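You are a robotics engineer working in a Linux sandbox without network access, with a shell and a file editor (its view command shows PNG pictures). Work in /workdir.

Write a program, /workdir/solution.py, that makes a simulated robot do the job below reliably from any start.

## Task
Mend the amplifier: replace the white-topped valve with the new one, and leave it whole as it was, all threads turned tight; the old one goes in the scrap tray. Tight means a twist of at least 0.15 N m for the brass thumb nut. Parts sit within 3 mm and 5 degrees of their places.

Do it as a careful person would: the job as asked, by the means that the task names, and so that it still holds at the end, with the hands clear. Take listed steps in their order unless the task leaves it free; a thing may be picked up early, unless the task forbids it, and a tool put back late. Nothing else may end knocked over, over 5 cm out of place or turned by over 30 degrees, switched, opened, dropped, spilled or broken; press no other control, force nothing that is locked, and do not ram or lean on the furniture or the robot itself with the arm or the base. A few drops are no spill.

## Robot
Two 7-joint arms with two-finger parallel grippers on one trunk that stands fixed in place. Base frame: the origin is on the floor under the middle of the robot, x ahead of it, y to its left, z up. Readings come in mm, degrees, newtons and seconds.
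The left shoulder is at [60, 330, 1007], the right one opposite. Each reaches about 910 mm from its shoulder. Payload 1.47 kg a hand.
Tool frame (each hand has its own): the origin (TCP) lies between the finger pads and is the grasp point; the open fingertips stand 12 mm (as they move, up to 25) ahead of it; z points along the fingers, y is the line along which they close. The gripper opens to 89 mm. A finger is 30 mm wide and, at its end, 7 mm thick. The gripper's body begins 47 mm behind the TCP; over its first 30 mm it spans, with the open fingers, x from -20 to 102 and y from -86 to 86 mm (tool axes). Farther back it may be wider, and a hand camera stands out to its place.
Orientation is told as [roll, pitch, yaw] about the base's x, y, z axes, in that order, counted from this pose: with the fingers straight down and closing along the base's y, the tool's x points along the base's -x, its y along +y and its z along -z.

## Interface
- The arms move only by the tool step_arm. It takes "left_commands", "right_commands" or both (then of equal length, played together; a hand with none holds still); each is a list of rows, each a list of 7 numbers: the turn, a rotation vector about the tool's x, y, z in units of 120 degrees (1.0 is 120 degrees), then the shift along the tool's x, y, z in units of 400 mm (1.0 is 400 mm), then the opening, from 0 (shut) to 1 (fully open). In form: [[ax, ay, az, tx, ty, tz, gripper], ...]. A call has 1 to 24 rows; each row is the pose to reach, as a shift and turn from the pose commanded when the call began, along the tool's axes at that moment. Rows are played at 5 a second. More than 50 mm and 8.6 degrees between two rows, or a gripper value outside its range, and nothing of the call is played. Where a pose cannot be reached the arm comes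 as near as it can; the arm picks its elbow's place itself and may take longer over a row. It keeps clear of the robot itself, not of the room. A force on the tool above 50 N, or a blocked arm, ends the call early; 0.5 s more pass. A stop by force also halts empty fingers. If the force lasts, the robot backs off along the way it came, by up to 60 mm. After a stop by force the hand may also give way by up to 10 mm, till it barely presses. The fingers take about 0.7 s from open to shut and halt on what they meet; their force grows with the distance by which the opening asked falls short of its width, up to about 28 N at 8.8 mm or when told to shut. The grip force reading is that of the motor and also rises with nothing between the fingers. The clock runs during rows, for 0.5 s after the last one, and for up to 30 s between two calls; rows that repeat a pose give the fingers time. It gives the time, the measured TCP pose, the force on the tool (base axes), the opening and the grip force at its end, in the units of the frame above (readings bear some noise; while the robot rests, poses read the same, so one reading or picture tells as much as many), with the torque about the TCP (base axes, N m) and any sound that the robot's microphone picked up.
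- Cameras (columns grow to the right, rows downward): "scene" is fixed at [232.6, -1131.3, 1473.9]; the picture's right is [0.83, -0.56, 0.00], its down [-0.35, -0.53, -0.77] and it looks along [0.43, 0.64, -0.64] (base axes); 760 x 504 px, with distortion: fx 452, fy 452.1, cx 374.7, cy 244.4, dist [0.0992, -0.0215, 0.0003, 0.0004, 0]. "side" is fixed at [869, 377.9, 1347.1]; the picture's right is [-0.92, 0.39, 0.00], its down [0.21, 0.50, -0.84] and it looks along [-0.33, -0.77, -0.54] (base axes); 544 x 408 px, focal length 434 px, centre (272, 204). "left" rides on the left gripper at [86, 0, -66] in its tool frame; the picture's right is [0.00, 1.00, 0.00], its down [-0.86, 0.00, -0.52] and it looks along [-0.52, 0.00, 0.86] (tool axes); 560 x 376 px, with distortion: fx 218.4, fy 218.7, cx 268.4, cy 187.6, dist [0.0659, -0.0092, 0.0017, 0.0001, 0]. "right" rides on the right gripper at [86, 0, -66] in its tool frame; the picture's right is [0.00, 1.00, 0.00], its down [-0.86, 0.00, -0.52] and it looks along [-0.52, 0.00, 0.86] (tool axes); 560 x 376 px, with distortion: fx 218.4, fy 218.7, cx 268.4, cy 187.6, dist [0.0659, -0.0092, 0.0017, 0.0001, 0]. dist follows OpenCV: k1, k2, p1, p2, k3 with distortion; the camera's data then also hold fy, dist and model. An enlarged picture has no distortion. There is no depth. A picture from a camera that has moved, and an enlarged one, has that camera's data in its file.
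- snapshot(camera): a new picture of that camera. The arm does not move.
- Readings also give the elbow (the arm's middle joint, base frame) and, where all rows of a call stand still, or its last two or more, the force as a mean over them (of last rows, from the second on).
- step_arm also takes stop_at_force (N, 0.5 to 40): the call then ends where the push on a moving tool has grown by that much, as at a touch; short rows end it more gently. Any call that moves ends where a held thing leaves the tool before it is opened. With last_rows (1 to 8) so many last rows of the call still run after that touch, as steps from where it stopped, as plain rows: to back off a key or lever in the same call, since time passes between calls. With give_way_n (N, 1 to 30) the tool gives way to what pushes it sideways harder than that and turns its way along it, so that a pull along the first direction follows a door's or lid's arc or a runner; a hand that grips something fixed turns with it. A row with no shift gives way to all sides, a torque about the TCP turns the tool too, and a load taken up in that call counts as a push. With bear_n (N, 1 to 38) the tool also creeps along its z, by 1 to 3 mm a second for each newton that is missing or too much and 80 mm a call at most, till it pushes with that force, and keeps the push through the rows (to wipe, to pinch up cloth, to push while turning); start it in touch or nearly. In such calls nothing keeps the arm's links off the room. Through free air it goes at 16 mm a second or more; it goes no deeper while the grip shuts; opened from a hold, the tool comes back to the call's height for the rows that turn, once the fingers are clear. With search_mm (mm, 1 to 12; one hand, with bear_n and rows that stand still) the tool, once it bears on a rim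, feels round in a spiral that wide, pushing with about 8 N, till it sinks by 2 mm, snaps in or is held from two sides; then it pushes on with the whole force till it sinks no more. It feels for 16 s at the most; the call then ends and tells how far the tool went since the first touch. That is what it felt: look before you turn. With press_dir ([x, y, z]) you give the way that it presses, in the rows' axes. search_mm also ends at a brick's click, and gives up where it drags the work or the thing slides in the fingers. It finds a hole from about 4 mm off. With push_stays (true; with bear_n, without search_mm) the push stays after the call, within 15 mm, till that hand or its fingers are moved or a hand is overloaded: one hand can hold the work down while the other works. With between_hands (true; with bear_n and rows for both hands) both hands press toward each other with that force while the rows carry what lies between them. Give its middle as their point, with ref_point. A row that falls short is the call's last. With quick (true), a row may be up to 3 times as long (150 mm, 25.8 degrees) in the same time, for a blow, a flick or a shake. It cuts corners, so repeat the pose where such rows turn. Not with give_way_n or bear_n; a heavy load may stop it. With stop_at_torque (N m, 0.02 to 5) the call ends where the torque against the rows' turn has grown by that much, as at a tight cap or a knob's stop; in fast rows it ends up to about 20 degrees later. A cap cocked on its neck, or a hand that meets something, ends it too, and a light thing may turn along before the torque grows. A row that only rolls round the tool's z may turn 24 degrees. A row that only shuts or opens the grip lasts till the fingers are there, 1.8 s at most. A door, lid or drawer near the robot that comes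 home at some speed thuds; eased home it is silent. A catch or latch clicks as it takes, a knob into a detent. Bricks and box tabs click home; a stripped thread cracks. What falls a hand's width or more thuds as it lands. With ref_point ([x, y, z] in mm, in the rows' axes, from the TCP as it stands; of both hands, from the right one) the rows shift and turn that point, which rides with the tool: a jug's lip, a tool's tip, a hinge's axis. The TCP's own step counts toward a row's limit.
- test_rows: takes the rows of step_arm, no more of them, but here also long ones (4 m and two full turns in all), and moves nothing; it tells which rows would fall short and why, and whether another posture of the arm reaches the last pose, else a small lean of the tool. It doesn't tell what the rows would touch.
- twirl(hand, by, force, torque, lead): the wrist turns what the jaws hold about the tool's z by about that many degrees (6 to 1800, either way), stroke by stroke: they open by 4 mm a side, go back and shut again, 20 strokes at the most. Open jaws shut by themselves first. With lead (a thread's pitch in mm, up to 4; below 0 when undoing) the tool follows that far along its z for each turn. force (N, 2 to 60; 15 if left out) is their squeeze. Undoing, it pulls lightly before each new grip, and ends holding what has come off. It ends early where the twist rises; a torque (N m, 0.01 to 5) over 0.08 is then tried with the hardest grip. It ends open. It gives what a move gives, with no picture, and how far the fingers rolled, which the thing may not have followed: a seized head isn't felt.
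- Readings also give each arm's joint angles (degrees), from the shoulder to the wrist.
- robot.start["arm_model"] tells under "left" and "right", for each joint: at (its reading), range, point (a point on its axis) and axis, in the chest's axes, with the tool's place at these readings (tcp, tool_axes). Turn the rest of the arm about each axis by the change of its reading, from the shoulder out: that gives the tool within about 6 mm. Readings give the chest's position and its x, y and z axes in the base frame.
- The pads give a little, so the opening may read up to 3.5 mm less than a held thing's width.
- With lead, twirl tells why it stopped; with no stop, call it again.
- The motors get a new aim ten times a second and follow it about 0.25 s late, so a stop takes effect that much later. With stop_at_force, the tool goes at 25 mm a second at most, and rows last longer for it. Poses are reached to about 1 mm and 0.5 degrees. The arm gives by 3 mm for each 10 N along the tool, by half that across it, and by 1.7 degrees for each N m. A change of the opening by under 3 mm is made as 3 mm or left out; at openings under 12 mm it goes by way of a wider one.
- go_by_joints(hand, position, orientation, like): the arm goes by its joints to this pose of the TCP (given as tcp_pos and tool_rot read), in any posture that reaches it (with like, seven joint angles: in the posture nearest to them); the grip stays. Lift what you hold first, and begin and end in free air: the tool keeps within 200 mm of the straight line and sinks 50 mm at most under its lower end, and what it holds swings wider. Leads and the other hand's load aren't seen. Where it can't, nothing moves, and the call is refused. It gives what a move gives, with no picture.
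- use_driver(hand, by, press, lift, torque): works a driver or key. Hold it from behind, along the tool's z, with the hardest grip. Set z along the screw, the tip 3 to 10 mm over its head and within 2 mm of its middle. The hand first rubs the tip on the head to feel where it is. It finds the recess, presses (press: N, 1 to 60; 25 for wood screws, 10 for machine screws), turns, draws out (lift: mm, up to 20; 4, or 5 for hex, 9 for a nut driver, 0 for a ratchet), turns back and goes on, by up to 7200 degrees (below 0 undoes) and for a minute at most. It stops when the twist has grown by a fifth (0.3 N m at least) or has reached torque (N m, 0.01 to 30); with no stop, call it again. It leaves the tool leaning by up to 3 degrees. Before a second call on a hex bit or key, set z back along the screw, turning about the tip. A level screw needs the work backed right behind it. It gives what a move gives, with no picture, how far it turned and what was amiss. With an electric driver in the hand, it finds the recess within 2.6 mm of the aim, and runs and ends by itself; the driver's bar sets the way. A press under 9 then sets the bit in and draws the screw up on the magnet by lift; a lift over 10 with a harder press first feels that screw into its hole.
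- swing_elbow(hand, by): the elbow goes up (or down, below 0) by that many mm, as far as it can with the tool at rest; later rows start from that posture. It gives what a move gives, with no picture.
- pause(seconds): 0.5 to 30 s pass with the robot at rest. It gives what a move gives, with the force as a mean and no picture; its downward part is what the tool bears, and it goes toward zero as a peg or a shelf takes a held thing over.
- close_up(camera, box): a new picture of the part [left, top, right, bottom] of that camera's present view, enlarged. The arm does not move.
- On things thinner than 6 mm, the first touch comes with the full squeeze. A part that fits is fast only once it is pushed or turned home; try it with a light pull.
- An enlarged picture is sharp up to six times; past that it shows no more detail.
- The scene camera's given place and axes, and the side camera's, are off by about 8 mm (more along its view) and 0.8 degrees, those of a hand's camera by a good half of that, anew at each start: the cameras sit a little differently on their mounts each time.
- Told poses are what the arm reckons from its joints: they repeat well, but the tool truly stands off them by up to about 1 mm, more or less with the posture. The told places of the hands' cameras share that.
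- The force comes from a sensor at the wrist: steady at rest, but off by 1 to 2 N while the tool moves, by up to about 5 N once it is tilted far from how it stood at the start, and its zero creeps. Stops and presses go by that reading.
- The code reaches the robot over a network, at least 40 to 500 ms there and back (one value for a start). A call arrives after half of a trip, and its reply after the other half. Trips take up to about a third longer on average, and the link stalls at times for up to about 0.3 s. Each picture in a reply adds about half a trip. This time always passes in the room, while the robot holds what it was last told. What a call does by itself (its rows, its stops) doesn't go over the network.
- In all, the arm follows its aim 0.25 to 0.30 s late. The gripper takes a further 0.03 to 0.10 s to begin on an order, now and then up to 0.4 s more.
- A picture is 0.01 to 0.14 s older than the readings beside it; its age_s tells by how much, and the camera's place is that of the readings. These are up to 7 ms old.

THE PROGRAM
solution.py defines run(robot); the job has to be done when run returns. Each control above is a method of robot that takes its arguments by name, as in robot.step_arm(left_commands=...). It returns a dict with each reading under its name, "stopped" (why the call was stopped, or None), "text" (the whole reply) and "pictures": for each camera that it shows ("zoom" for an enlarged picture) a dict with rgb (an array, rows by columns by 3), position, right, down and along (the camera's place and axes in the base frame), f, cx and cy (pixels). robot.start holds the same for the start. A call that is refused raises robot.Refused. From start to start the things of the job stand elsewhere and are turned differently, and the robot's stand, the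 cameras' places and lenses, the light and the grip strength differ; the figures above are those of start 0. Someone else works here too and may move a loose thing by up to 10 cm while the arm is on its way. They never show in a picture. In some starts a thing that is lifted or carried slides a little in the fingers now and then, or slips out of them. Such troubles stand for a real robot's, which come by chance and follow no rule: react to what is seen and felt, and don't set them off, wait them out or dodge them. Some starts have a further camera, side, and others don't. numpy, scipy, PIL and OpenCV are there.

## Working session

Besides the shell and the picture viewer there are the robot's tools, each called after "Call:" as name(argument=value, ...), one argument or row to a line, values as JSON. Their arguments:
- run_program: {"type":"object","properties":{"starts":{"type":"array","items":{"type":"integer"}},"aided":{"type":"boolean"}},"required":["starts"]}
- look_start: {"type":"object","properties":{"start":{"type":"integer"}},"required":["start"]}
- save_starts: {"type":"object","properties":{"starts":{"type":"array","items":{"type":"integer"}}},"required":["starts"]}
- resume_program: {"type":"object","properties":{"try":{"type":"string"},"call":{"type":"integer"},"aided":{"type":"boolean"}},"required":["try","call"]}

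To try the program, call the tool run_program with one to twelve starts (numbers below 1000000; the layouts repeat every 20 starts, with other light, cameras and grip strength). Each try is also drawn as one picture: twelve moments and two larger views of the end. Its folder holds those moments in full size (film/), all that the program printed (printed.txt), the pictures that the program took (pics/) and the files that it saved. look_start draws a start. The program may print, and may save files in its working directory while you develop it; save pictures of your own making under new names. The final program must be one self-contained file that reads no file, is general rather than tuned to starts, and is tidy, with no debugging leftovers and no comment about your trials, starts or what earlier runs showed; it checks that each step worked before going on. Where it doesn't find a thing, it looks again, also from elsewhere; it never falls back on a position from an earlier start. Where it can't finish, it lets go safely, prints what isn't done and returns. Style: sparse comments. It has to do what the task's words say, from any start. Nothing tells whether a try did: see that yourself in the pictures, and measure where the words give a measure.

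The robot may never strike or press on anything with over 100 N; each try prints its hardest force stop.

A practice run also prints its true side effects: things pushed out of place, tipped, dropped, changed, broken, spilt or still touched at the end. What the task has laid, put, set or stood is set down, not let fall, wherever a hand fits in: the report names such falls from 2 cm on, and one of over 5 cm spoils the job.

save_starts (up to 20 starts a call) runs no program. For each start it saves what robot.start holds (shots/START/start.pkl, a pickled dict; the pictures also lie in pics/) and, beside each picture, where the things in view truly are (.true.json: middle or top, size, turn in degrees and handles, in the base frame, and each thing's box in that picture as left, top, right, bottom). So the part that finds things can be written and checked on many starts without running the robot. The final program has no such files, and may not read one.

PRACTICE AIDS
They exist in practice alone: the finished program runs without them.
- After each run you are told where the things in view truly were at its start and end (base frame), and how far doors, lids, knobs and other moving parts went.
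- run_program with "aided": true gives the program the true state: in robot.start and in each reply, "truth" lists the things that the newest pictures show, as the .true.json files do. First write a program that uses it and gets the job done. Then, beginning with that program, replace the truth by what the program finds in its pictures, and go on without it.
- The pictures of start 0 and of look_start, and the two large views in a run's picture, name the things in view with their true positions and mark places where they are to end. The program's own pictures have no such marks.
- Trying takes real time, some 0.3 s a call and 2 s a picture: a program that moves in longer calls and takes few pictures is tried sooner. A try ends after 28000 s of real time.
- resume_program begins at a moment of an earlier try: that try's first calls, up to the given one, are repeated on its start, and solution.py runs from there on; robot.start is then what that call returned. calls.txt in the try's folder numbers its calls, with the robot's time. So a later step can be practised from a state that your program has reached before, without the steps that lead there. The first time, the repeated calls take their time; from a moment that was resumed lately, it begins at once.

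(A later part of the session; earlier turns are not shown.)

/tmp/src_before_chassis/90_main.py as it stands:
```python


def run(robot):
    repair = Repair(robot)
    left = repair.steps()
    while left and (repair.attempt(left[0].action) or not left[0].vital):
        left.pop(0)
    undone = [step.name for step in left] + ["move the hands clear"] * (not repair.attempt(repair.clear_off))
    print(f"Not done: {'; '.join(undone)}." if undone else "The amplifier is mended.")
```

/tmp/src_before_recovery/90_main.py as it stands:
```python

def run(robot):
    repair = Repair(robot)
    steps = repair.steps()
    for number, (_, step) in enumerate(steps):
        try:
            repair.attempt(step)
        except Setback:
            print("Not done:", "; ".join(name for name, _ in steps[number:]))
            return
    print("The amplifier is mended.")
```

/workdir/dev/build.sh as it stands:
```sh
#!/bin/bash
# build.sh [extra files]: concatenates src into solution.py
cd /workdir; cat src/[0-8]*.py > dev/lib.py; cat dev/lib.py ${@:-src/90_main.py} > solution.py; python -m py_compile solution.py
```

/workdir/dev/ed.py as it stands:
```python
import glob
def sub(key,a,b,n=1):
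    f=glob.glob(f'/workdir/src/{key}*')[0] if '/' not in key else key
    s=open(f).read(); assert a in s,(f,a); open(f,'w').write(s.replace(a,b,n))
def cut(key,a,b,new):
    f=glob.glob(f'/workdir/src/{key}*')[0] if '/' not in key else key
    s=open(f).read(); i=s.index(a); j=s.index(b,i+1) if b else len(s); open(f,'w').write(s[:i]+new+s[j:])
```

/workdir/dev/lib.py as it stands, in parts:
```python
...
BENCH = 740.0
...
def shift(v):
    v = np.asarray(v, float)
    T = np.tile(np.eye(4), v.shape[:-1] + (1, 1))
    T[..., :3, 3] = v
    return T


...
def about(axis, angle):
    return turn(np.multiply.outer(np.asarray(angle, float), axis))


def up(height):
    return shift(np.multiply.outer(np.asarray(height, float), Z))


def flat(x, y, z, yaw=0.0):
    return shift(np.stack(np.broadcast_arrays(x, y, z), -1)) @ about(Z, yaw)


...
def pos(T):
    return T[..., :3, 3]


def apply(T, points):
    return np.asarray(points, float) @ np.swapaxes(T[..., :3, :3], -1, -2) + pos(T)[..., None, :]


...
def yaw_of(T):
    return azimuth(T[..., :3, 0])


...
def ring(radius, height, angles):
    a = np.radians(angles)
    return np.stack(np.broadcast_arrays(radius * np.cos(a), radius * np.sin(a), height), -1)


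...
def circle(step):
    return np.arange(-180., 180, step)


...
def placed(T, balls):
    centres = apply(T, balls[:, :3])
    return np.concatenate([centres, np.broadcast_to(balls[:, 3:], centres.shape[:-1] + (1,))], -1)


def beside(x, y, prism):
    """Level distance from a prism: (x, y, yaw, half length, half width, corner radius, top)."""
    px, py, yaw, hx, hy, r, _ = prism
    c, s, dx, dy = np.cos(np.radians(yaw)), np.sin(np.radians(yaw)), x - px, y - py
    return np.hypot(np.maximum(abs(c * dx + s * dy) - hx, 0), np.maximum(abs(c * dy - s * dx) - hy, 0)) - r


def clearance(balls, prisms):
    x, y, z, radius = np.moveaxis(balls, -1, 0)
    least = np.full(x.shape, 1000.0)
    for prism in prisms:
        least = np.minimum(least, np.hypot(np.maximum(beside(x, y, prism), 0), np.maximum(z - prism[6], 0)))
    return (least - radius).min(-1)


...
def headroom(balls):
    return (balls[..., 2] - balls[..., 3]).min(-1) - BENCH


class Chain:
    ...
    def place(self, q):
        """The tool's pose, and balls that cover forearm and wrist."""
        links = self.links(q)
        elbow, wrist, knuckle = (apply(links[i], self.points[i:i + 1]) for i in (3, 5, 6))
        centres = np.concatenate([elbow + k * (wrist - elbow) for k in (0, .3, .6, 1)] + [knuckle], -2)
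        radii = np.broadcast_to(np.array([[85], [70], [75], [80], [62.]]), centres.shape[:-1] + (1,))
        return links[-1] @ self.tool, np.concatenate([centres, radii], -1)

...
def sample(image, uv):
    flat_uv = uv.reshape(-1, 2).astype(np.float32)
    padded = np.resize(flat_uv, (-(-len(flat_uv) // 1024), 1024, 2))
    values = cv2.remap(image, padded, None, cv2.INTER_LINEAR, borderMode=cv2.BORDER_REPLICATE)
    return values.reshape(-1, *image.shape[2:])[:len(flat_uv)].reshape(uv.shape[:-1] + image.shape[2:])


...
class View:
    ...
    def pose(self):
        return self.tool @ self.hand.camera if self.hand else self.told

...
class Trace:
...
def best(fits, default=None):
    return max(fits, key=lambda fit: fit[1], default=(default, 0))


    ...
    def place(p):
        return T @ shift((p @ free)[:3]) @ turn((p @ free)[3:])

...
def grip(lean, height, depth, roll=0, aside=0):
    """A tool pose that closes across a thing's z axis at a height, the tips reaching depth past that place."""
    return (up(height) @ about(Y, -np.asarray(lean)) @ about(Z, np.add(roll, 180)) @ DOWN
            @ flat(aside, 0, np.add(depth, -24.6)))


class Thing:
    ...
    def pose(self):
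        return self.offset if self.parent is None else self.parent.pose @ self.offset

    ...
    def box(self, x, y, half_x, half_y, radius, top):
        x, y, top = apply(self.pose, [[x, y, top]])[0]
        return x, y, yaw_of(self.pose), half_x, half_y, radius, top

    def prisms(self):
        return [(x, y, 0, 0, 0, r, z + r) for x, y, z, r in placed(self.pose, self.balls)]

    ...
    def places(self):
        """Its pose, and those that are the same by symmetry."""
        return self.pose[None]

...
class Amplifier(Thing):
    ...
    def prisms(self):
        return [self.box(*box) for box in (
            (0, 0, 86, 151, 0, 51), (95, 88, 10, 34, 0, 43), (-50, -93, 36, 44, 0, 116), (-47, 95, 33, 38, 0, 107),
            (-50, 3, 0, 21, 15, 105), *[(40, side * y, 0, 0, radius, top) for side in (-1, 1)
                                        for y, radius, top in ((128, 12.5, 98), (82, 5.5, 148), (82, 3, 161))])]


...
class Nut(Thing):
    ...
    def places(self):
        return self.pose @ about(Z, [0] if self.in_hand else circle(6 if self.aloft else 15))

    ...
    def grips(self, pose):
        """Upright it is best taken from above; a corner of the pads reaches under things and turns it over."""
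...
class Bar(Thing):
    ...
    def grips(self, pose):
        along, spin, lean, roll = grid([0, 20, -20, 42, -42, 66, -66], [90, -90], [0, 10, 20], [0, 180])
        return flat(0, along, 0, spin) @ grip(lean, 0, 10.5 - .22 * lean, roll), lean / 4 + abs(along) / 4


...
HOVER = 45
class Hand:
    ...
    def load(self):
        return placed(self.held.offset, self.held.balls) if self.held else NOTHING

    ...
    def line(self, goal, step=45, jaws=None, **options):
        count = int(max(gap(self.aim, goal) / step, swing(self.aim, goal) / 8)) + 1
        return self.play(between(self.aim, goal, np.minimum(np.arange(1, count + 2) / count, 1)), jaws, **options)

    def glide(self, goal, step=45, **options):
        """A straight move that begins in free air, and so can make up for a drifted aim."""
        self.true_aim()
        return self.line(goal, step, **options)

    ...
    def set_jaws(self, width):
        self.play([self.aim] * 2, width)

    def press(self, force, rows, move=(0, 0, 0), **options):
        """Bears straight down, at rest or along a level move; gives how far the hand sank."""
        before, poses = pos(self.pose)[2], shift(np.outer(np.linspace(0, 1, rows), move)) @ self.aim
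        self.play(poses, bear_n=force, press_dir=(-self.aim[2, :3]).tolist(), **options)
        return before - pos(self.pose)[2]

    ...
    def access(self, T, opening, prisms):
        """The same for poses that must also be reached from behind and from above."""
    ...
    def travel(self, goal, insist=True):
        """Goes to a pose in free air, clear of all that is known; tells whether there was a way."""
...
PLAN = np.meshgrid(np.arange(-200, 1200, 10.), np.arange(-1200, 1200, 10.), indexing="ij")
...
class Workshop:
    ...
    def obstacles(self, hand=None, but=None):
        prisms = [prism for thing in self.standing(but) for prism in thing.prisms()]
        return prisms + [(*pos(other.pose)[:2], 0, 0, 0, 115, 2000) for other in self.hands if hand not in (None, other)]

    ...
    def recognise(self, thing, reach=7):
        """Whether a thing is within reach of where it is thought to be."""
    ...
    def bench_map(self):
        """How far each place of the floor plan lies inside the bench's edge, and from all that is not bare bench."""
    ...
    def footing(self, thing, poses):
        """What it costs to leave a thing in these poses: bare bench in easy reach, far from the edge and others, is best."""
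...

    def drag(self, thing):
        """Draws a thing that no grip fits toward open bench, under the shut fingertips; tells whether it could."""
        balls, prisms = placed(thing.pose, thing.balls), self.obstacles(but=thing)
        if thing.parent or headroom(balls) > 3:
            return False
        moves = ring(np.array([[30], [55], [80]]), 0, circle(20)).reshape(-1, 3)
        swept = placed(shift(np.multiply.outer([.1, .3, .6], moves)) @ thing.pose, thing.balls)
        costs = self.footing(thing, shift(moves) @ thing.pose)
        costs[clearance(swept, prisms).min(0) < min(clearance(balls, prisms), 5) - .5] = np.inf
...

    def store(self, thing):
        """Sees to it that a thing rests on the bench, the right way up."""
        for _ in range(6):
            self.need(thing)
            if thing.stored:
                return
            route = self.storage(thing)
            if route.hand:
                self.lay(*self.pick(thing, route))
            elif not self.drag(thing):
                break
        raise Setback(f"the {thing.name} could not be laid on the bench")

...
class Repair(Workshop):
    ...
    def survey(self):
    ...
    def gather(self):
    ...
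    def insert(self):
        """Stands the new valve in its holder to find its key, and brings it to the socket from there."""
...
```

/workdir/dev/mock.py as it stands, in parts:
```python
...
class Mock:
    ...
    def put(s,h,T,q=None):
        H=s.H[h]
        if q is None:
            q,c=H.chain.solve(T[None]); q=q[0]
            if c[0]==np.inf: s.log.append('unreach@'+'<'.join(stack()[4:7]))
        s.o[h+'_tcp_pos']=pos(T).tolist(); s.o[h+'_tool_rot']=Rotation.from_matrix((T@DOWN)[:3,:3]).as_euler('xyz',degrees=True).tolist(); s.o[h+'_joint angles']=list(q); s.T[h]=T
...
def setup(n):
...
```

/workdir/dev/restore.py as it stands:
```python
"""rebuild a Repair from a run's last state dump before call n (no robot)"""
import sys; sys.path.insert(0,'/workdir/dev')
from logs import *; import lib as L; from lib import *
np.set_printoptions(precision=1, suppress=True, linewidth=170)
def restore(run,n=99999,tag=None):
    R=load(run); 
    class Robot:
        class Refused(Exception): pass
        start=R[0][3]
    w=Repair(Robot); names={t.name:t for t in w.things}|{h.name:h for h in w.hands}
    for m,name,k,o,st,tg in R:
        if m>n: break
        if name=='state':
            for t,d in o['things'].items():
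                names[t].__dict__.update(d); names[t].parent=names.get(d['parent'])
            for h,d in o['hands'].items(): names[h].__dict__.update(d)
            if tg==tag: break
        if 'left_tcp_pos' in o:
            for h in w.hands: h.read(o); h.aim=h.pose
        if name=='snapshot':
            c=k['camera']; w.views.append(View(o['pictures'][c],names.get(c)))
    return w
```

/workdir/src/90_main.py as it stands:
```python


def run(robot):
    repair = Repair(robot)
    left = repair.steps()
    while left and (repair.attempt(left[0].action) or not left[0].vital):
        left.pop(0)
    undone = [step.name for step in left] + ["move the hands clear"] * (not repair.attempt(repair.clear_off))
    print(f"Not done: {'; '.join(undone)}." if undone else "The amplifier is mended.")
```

```bash
cd /workdir && cat > dev/t_expo.py <<'E'
"""where are held things while they are carried?"""
import sys; sys.path.insert(0,'/workdir/dev')
from restore import *; import os
tot=collections.Counter()
for d in sorted(glob.glob('runs/'+sys.argv[1])):
    run=os.path.basename(d); w=restore(run,99999,'take off the first nut'); edge=w.bench_map()[0]; H={h.name:h for h in w.hands}; prev=None; held=None; c=collections.Counter(); bad=[]
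    for n,name,k,o,st,tag in load(run,False):
        if 'clock' not in o: continue
        h=k.get('hand') or k.get('camera') or ('left' if 'left_commands' in k else 'right')
        if 'lift' in st: held=h
        if 'let_go' in st or 'recover' in st or 'do_up' in st or 'touch' in st: held=None
        if held==h and prev:
            if name=='go_by_joints': p=pos(H[h].chain.place(np.linspace(prev[h+'_joint angles'],o[h+'_joint angles'],10))[0])
            else: p=np.linspace(prev[h+'_tcp_pos'],o[h+'_tcp_pos'],10)
            e=sample(edge,(p[:,1::-1]-[PLAN[1].min(),PLAN[0].min()])/10); amp=beside(*p.T[:2],w.amp.prisms()[0])<10; dt=(o['clock']-prev['clock'])/10
            c['all']+=10*dt; c['amp']+=amp.sum()*dt; c['off']+=((e<5)&~amp).sum()*dt; c['near']+=((e>=5)&(e<60)&~amp).sum()*dt; c['high']+=((p[:,2]>1000)).sum()*dt
            if ((e<40)&~amp).sum()*dt>.7: bad.append('%s:%d'%(tag[:22],n))
        prev=o
    print(run,{a:round(b) for a,b in c.items()},bad); tot.update(c)
print(tot)
E
python -W ignore dev/t_expo.py '041_*' | cut -c1-260
```

```text
041_start116 {'all': 101, 'amp': 31, 'off': 0, 'near': 11, 'high': 7} ['stand the new valve in:49', 'stand the new valve in:52', 'put the bar back:326']
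041_start117 {'all': 93, 'amp': 30, 'off': 0, 'near': 6, 'high': 2} ['stand the new valve in:51']
041_start118 {'all': 102, 'amp': 38, 'off': 0, 'near': 5, 'high': 3} ['stand the new valve in:45', 'take off the second nu:144']
041_start119 {'all': 109, 'amp': 39, 'off': 0, 'near': 2, 'high': 6} []
041_start120 {'all': 89, 'amp': 28, 'off': 0, 'near': 7, 'high': 3} ['stand the new valve in:39', 'stand the new valve in:41']
041_start121 {'all': 101, 'amp': 35, 'off': 0, 'near': 0, 'high': 0} []
041_start122 {'all': 115, 'amp': 47, 'off': 0, 'near': 0, 'high': 7} []
041_start123 {'all': 107, 'amp': 45, 'off': 0, 'near': 2, 'high': 13} []
041_start124 {'all': 96, 'amp': 32, 'off': 0, 'near': 2, 'high': 6} []
041_start125 {'all': 92, 'amp': 29, 'off': 0, 'near': 4, 'high': 3} []
041_start126 {'all': 117, 'amp': 42, 'off': 0, 'near': 7, 'high': 6} []
041_start127 {'all': 108, 'amp': 39, 'off': 0, 'near': 5, 'high': 4} []
Counter({'all': 1232.8999999999994, 'amp': np.float64(435.4699999999998), 'high': np.float64(59.229999999999905), 'near': np.float64(51.82999999999998), 'off': np.float64(0.0)})
```

```bash
cd /workdir && grep -A62 "===== plug in" runs/041_start126/trace.txt | sed -E 's/ T \[[^]]*\]//' | cut -c1-160 | grep "^#\|press<\|glide<touch.*stopped" | head -24;  grep -A8 "SETBACK" runs/041_start126/trace.txt | grep "^#" | cut -c1-160; echo; grep -B22 "SETBACK the new valve sits" runs/041_start116/trace.txt | sed -E 's/ T \[[^]]*\]//' | cut -c1-170 | grep "^#\|press<\|glide<touch.*stopped"
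```

```text
# ===== plug in the new valve
# fit new valve reach 7 sup 0.91 moved [ 1.2 -1.4  0. ] err [ 1.2 -0.9 -0.2] yaw -19.4/-30.0 tilt 0.3/0 0.1s
# stripe -9.434244989873775 -28.840368185227362 err [ 1.2 -0.9 -0.2] yaw -19.4/-30.0 tilt 0.3/0
# fit new valve reach 7 sup 1.00 moved [-0.9  0.3  0. ] err [ 0.3 -0.6 -0.2] yaw -28.8/-30.0 tilt 0.3/0 0.1s
# stripe -1.7996114484015777 -30.639516172425317 err [ 0.3 -0.6 -0.2] yaw -28.8/-30.0 tilt 0.3/0
# route new valve 4.4 ('right', 'lean 8', array([ 0.,  1., 34.]), 'goal', array([648.,  61., 840.]), 'tilt 0') 0.2s
# route new valve 4.4 ('right', 'lean 8', array([ 0.,  1., 34.]), 'goal', array([648.,  61., 840.]), 'tilt 0') 0.2s
# fit new valve reach 7 sup 0.86 moved [ 0.7  0.8 -0. ] err [ 1.1  0.2 -0.3] yaw -30.6/-30.0 tilt 0.3/0 0.1s
# fit socket reach 7 sup 1.00 moved [0.9 0.5 0. ]  0.1s
# held new valve err [-0.2  0.9  2.4] yaw -104.4/-104.0 tilt 0.1/4
220 466 step_ r glide<touch<press_home<insert<plug_in [648.2 59.8 888.5] [0.2 8.1 -122.4] F [0.3 -0.3 1.5] o 28.5 {'_force': 4} stopped in row 7 (right hand): f
221 468 step_ r press<press_home<insert<plug_in [647.9 59.8 888.5] [0.5 8.6 -122.4] F [0.4 -0.5 9.1] o 28.5 {'bear_n': 10} 
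222 470 step_ r press<press_home<insert<plug_in [646.9 59.2 889.0] [0.2 8.0 -122.4] F [0.3 -0.6 0.6] o 28.5 {'bear_n': 1} 
225 474 step_ r glide<touch<press_home<insert<plug_in [645.8 60.1 888.6] [0.2 8.1 -122.4] F [0.2 -0.8 1.7] o 28.5 {'_force': 4} stopped in row 7 (right hand): f
226 475 step_ r press<press_home<insert<plug_in [645.7 60.0 888.6] [0.4 8.6 -122.4] F [0.1 -0.6 9.1] o 28.5 {'bear_n': 10} 
227 477 step_ r press<press_home<insert<plug_in [644.2 59.2 888.9] [0.2 8.0 -122.4] F [0.0 -0.7 1.9] o 28.5 {'bear_n': 1} 
230 481 step_ r glide<touch<press_home<insert<plug_in [647.3 58.3 888.7] [0.2 8.1 -122.4] F [0.1 -0.4 1.6] o 28.5 {'_force': 4} stopped in row 6 (right hand): f
231 483 step_ r press<press_home<insert<plug_in [647.3 58.6 888.7] [0.4 8.4 -122.4] F [-1.0 -1.4 9.5] o 28.5 {'bear_n': 10} 
232 484 step_ r press<press_home<insert<plug_in [646.0 56.8 888.7] [0.1 8.1 -122.4] F [0.1 -0.3 2.0] o 28.5 {'bear_n': 1} 
235 489 step_ r glide<touch<press_home<insert<plug_in [649.5 59.0 888.6] [0.2 8.1 -122.4] F [0.3 -0.4 1.8] o 28.5 {'_force': 4} stopped in row 7 (right hand): f
236 490 step_ r press<press_home<insert<plug_in [649.1 58.8 888.4] [0.4 8.4 -122.4] F [0.1 -1.0 9.1] o 28.5 {'bear_n': 10} 
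237 492 step_ r press<press_home<insert<plug_in [647.7 58.0 889.2] [0.2 8.1 -122.4] F [0.2 -0.4 0.8] o 28.5 {'bear_n': 1} 
240 496 step_ r glide<touch<press_home<insert<plug_in [650.7 59.6 888.9] [0.2 8.1 -122.4] F [0.2 -0.5 1.2] o 28.5 {'_force': 4} stopped in row 7 (right hand): f
241 498 step_ r press<press_home<insert<plug_in [650.5 60.0 888.8] [0.5 8.7 -122.4] F [0.0 -0.6 9.8] o 28.5 {'bear_n': 10} 
# SETBACK the new valve did not snap into its socket
# route new valve 0.1 ('right', 'lean 8', array([ 2., -0., 34.]), 'goal', array([ 634., -311.,  800.]), 'tilt 0') 0.2s
# fit valve holder reach 7 sup 0.95 moved [ 0.1 -0.5  0. ] err [ 1.1 -0.   0. ] yaw 160.7/-109.0 tilt 0.0/0 0.2s
# held new valve err [-0.1 -0.3  1.3] yaw -29.4/-103.0 tilt 0.1/1

# fit socket reach 7 sup 1.00 moved [ 0.  -0.1  0. ]  0.1s
# held new valve err [-0.2 -0.9  0. ] yaw -106.3/-114.0 tilt 0.2/0
224 443 step_ r glide<touch<press_home<insert<plug_in [598.7 175.9 886.5] [0.0 16.1 -106.3] F [0.2 0.0 -0.1] o 28.8 {'_force': 4} stopped in row 7 (right hand): force
225 444 step_ r press<press_home<insert<plug_in [598.7 176.0 882.3] [0.1 16.3 -106.3] F [-1.2 -1.7 6.5] o 28.8 {'bear_n': 10} 
226 447 step_ r press<press_home<insert<plug_in [598.8 176.3 874.9] [0.2 17.9 -105.9] F [-1.2 -0.6 23.5] o 28.8 {'bear_n': 30, '_way_n': 2} heard: snap
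227 448 step_ r press<press_home<insert<plug_in [598.0 175.4 875.1] [0.1 16.9 -106.1] F [6.3 5.6 1.7] o 28.8 {'bear_n': 1} 
# let go ('socket', '') ('new valve', 'err [ 0.5  0.4 -0. ] yaw -106.4/-114.0 tilt 0.0/1')
# fit new valve reach 7 sup 0.95 moved [-0.1 -0.1  0. ] err [ 0.4  0.2 -0. ] yaw -106.4/-114.0 tilt 0.2/1 0.1s
# stripe -8.576389327322772 -114.96366558385671 err [ 0.4  0.2 -0. ] yaw -106.4/-114.0 tilt 0.2/1
# SETBACK the new valve sits askew
```

```bash
cd /workdir && cp -r src /tmp/src_before_drag && cat > /tmp/e.py <<'E'
import sys; sys.path.insert(0,'/workdir/dev')
from ed import *
cut('60','    def drag(self, thing):','    def store(self, thing):','''    def drags(self, thing):
        """Level moves that would bring a thing to a more open place, the best first, each with its cost."""
        balls = placed(thing.pose, thing.balls)
        walls = [prism for prism in self.obstacles(but=thing) if prism[6] > BENCH + headroom(balls) + 9]
        moves = ring(np.array([[30], [55], [80]]), 0, yaw_of(self.amp.pose) + circle(15)).reshape(-1, 3)
        swept = placed(shift(np.multiply.outer([.1, .3, .5, .7, 1], moves)) @ thing.pose, thing.balls)
        room = clearance(swept, walls)
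        if headroom(balls) < 3:
            costs = self.footing(thing, shift(moves) @ thing.pose)
        else:
            overhang = beside(swept[-1, ..., 0], swept[-1, ..., 1], self.amp.box(0, 0, 74, 139, 0, 0)).max(-1)
            costs = np.where(overhang > 0, np.inf, -room[-1] / 2)
        costs[room.min(0) < min(clearance(balls, walls), 5) - 1] = np.inf
        return [(moves[i], costs[i]) for i in np.argsort(costs)[:12] if costs[i] < np.inf]

    def drag(self, thing):
        """Draws a thing that no grip fits to a more open place, under the shut fingertips; tells whether it could."""
        lean, tip, aside = np.array([(lean, 0, 14) for lean in (8, 22, 36, 50)]
                                    + list(itertools.product([0], [-25, 25], [-9, 0, 9]))).T
        spins = about(Z, yaw_of(self.amp.pose) + circle(15))[:, None] @ about(X, tip) @ grip(lean, 0, 0, 0, aside)
        T = shift(apply(thing.pose, thing.crest) + thing.girth * Z)[:, None, None] @ spins
        extra = np.hypot(lean, 2 * tip) / 15 + abs(thing.crest[:, 1:]).sum(1)[:, None, None] / 20
        prisms, options = self.obstacles(but=thing), []
        for hand, (move, cost) in itertools.product(self.hands, [] if thing.parent else self.drags(thing)):
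            cost = cost + extra + hand.access(shift(np.outer([0, .3, .6, 1], move))[:, None, None, None] @ T, 0, prisms).mean(0)
            options.append(((hand, T.reshape(-1, 4, 4)[cost.argmin()], move), -cost.min()))
        choice, merit = best(options)
        if not choice or merit == -np.inf:
            return False
        hand, T, move = choice
        self.use(hand)
        hand.travel(up(HOVER) @ T)
        hand.set_jaws(0)
        thing.sure = False
        if hand.glide(up(12) @ T, step=10, stop_at_force=6) and not hand.line(up(-6) @ T, step=4, stop_at_force=3):
            hand.press(4, 16, move)
            thing.put(shift(move) @ thing.pose)
        hand.glide(up(HOVER) @ hand.pose, step=10)
        self.recognise(thing, 14)
        return True

''')
E
python /tmp/e.py; dev/build.sh; cat dev/mock.py | head -60; cat > dev/t_map2.py <<'E'
"""which nuts on the chassis can be taken at once, which after drags?"""
import sys,time; sys.path.insert(0,'/workdir/dev')
from mock import *
n=int(sys.argv[1]); R,w=setup(n); w.survey(); w.gather(); rng=np.random.default_rng(n)
for h in w.hands: h.calibrated=True
nut=w.nuts[1]; w.nuts[0].put(flat(300,600,BENCH)); w.bar.put(flat(300,900,BENCH+12))
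pr=w.obstacles(but=nut); walls=[p for p in pr if p[6]>BENCH+56]
class Done(Exception): pass
def use(h):
    f=sys._getframe(1).f_locals; raise Done(f['move'],f['T'])
w.use=use
def takeable():
    g,c=nut.grips(nut.pose); P=nut.places()
    return min((h.access(P[:,None]@g,nut.gape,pr)+c).min() for h in w.hands)<np.inf
out=collections.Counter(); bad=[]
while sum(out.values())<int(sys.argv[2]):
    x,y=rng.uniform(-10,75),rng.choice([-1,1])*rng.uniform(40,135); tilt=rng.choice([0,180,90,30,150]); T=flat(x,y,0,rng.uniform(0,360))@about(Y,tilt)@up(-8.2)
    T=w.amp.pose@up(50-apply(T,nut.rims)[:,2].min())@T; P=apply(T,nut.rims); d=min(beside(P[:,0],P[:,1],p).min() for p in walls)
    if d<-1 or tilt in(30,150) and d>1: continue
    nut.put(T); t0=time.time()
    for k in range(4):
        if takeable(): break
        try: w.drag(nut); k=9; break
        except Done as e: nut.put(shift(e.args[0])@nut.pose)
    else: k=8
    out[k]+=1
    if k>3: bad.append((round(x),round(y),int(tilt),k))
print(n,sorted(out.items()),bad)
E
(for n in 0 13 5; do python -W ignore dev/t_map2.py $n 50; done > /tmp/a.txt 2>&1 & for n in 11 7 2; do python -W ignore dev/t_map2.py $n 50; done > /tmp/b.txt 2>&1; wait); cat /tmp/a.txt /tmp/b.txt
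```

```text
"""kinematic mock: checks logic and planning, not vision"""
import sys,time,pickle,traceback; sys.path.insert(0,'/workdir/dev')
import numpy as np, lib as L; from lib import *
LAY=pickle.load(open('/workdir/dev/lay2.pkl','rb'))
def stack():
    f=sys._getframe(1); o=[]
    while f: o.append(f.f_code.co_name); f=f.f_back
    return o
class Mock:
    class Refused(Exception): pass
    def __init__(s,n):
        s.start=pickle.load(open(f'/workdir/shots/{n%20}/start.pkl','rb')); s.o={k:v for k,v in s.start.items() if k!='pictures'}; s.n=0; s.turned=0; s.hook=lambda *a:None; s.log=[]
    def put(s,h,T,q=None):
        H=s.H[h]
        if q is None:
            q,c=H.chain.solve(T[None]); q=q[0]
            if c[0]==np.inf: s.log.append('unreach@'+'<'.join(stack()[4:7]))
        s.o[h+'_tcp_pos']=pos(T).tolist(); s.o[h+'_tool_rot']=Rotation.from_matrix((T@DOWN)[:3,:3]).as_euler('xyz',degrees=True).tolist(); s.o[h+'_joint angles']=list(q); s.T[h]=T
    def go_by_joints(s,hand,position,orientation,like):
        T=shift(position); T[:3,:3]=Rotation.from_euler('xyz',orientation,degrees=True).as_matrix()@DOWN[:3,:3]; s.put(hand,T,like); s.n+=1
        return s.reply(hand,None)
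    def reply(s,h,stopped):
        return dict(s.o,stopped=s.hook(s,h,stack()) or stopped,text='heard: snap' if 'press_home' in stack() else '')
    def step_arm(s,**k):
        h='left' if 'left_commands' in k else 'right'; rows=np.array(k[h+'_commands']); st=stack(); s.n+=1; stopped=None
        d=np.diff(np.vstack([np.zeros(7),rows]),axis=0)
        assert len(rows)<=24 and np.linalg.norm(d[:,3:6],axis=1).max()*400<=50 and rows[:,6].max()<=1, st
        for a,b in zip(np.vstack([np.zeros(7),rows]),rows):
            v=rotvec(inv(turn(a[:3]*120))@turn(b[:3]*120)); assert np.linalg.norm(v)<=8.6 or (np.linalg.norm(v[:2])<.7 and abs(v[2])<=24),(v,st)
        r=rows[-1]; T=s.T[h]@shift(r[3:6]*400)@turn(r[:3]*120); s.o[h+'_wrist_torque']=[0,0,.3*('tighten' in st)]
        if 'stop_at_force' in k:
            if 'undo' in st:
                s.turned+=1
                if 'unscrew' not in st or s.turned%3: T,stopped=s.T[h],'force'
            elif 'lay' in st and k['stop_at_force']==3: T,stopped=up(16)@T,'force'
            elif 'drag' in st and k['stop_at_force']==3: T,stopped=up(6)@T,'force'
            elif 'touch' in st and k['stop_at_force']==4: T,stopped=up(7)@T,'force'
            
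        if 'stop_at_torque' in k and min(n.height for n in s.w.nuts if gap(n.pose,T)<60)<.3: stopped='torque'; T=s.T[h]@shift(rows[2,3:6]*400)@turn(rows[2,:3]*120)
        s.put(h,T)
        if r[6]>0: s.o[h+'_opening']=r[6]*JAWS
        elif 'drag' in st: s.o[h+'_opening']=0
        elif s.H[h].jaws>0: s.o[h+'_opening']=min((t for t in s.w.things if hasattr(t,'width') and t.offset is not None),key=lambda t:gap(t.pose@up(10*isinstance(t,Nut)),T@up(15))).width
        return s.reply(h,stopped)
    def picture(s,c):
        p=dict(s.start['pictures'][c]); p['rgb']=p['rgb']*0; s.n+=1
        if c in s.T:
            C=s.T[c]@CAMERA; p.update(position=pos(C),right=C[:3,0],down=C[:3,1],along=C[:3,2])
        return p
    def snapshot(s,camera): return dict(pictures={camera:s.picture(camera)})
    def close_up(s,camera,box): return dict(pictures=dict(zoom=s.picture(camera)))
real_seek,real_over=L.seek,L.overhead
def setup(n):
    R=Mock(n); w=Repair(R); R.w=w; R.H={h.name:h for h in w.hands}; R.T={h.name:h.pose for h in w.hands}; l=LAY[n%20]
    F=lambda p,d=0:flat(p[0],p[1],BENCH,p[2]+d)
    R.true={w.amp:F(l['amp'],-90),w.tray:F(l['tray'],90),w.holder:F(l['holder']),w.new:F(l['new'],-90)@w.new.resting}
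    def seek(views,patches,yaws,*a,**k):
        for t,T in R.true.items():
            if t.patches is patches: return itertools.repeat((flat(*pos(T)[:2],BENCH,azimuth(T[:3,2]) if isinstance(t,Valve) else yaw_of(T)),.9))
        return real_seek(views,patches,yaws,*a,**k)
0 [(0, 25), (1, 7), (8, 8), (9, 10)] [(-8, -104, 0, 9), (23, -62, 150, 9), (-3, -115, 150, 9), (21, 100, 0, 9), (54, -90, 90, 8), (25, -108, 30, 9), (-9, -133, 150, 9), (13, -82, 90, 8), (-7, 98, 30, 9), (19, -132, 90, 9), (59, -67, 90, 8), (-3, -66, 30, 9), (22, -86, 90, 8), (21, 91, 90, 8), (54, 96, 90, 8), (-9, -108, 30, 9), (60, -85, 90, 8), (5, 131, 90, 8)]
13 [(0, 25), (1, 4), (2, 2), (8, 9), (9, 10)] [(-3, 118, 90, 8), (22, 90, 180, 9), (4, 82, 90, 8), (26, 69, 90, 9), (22, 109, 30, 9), (45, -67, 90, 9), (-6, -65, 30, 9), (14, -51, 90, 8), (12, -68, 0, 9), (12, -55, 90, 9), (17, -110, 90, 8), (7, -82, 90, 8), (1, 77, 90, 8), (-8, 91, 30, 9), (19, -115, 150, 9), (0, 41, 90, 8), (-8, 125, 90, 9), (11, 86, 90, 8), (72, 91, 90, 8)]
5 [(0, 23), (1, 2), (2, 2), (8, 11), (9, 12)] [(-5, -79, 180, 9), (-6, -102, 150, 9), (23, 104, 90, 9), (-9, -48, 150, 9), (48, 61, 90, 8), (-1, -100, 30, 8), (-10, 100, 90, 9), (12, 93, 90, 8), (-10, 72, 0, 9), (66, -83, 90, 8), (-6, 85, 90, 9), (-8, 87, 90, 9), (15, 65, 90, 8), (48, -92, 90, 9), (13, -128, 90, 9), (-2, 75, 150, 8), (-4, 105, 150, 8), (70, 93, 90, 8), (65, 131, 90, 8), (1, 64, 90, 8), (32, -65, 30, 9), (18, 96, 90, 8), (-8, 80, 0, 9)]
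11 [(0, 14), (1, 4), (2, 1), (8, 4), (9, 27)] [(1, 97, 90, 9), (20, 62, 90, 9), (-7, -73, 180, 9), (-8, -84, 150, 9), (-2, 68, 0, 9), (-4, 63, 90, 9), (53, -103, 90, 9), (2, 115, 90, 9), (-5, 100, 150, 9), (32, 98, 0, 9), (-7, 93, 0, 9), (17, 127, 180, 9), (-3, 132, 90, 9), (2, 45, 90, 8), (32, 98, 180, 9), (-2, 92, 180, 9), (22, 99, 0, 9), (25, -87, 90, 9), (-4, 133, 90, 9), (-5, -77, 180, 9), (69, -111, 90, 8), (3, -48, 90, 9), (4, -78, 90, 8), (-7, -95, 180, 9), (-8, 97, 0, 9), (-4, 76, 0, 9), (23, 93, 0, 9), (-9, 79, 0, 9), (27, 112, 90, 9), (13, 63, 0, 9), (16, -69, 90, 8)]
7 [(0, 27), (1, 3), (2, 1), (8, 4), (9, 15)] [(12, 88, 90, 9), (-7, -84, 90, 9), (-9, -106, 0, 9), (30, 71, 90, 9), (20, 113, 90, 9), (-9, 115, 30, 9), (18, 59, 180, 9), (41, 96, 90, 9), (-7, -56, 90, 9), (22, -83, 180, 9), (-3, -95, 30, 8), (-2, 114, 30, 9), (-7, -92, 150, 9), (-7, 52, 90, 9), (63, 57, 90, 8), (13, -67, 90, 8), (8, 87, 90, 9), (10, 124, 90, 9), (-2, -95, 150, 8)]
2 [(0, 35), (1, 5), (2, 1), (8, 3), (9, 6)] [(-8, 49, 150, 8), (30, 100, 90, 9), (6, -57, 90, 8), (60, -66, 90, 8), (13, -46, 30, 9), (-6, -64, 90, 9), (-1, -82, 90, 9), (-5, -121, 90, 9), (-9, -62, 150, 9)]
```

```bash
cd /workdir && ls && wc -l src/*.py
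```

```text
__pycache__
dev
pics
runs
shots
solution.py
src
start0
  125 src/10_geometry.py
  109 src/20_arm.py
  143 src/30_view.py
  151 src/32_edges.py
  426 src/40_things.py
  267 src/50_hand.py
  455 src/60_workshop.py
  358 src/70_repair.py
    9 src/90_main.py
 2043 total
```

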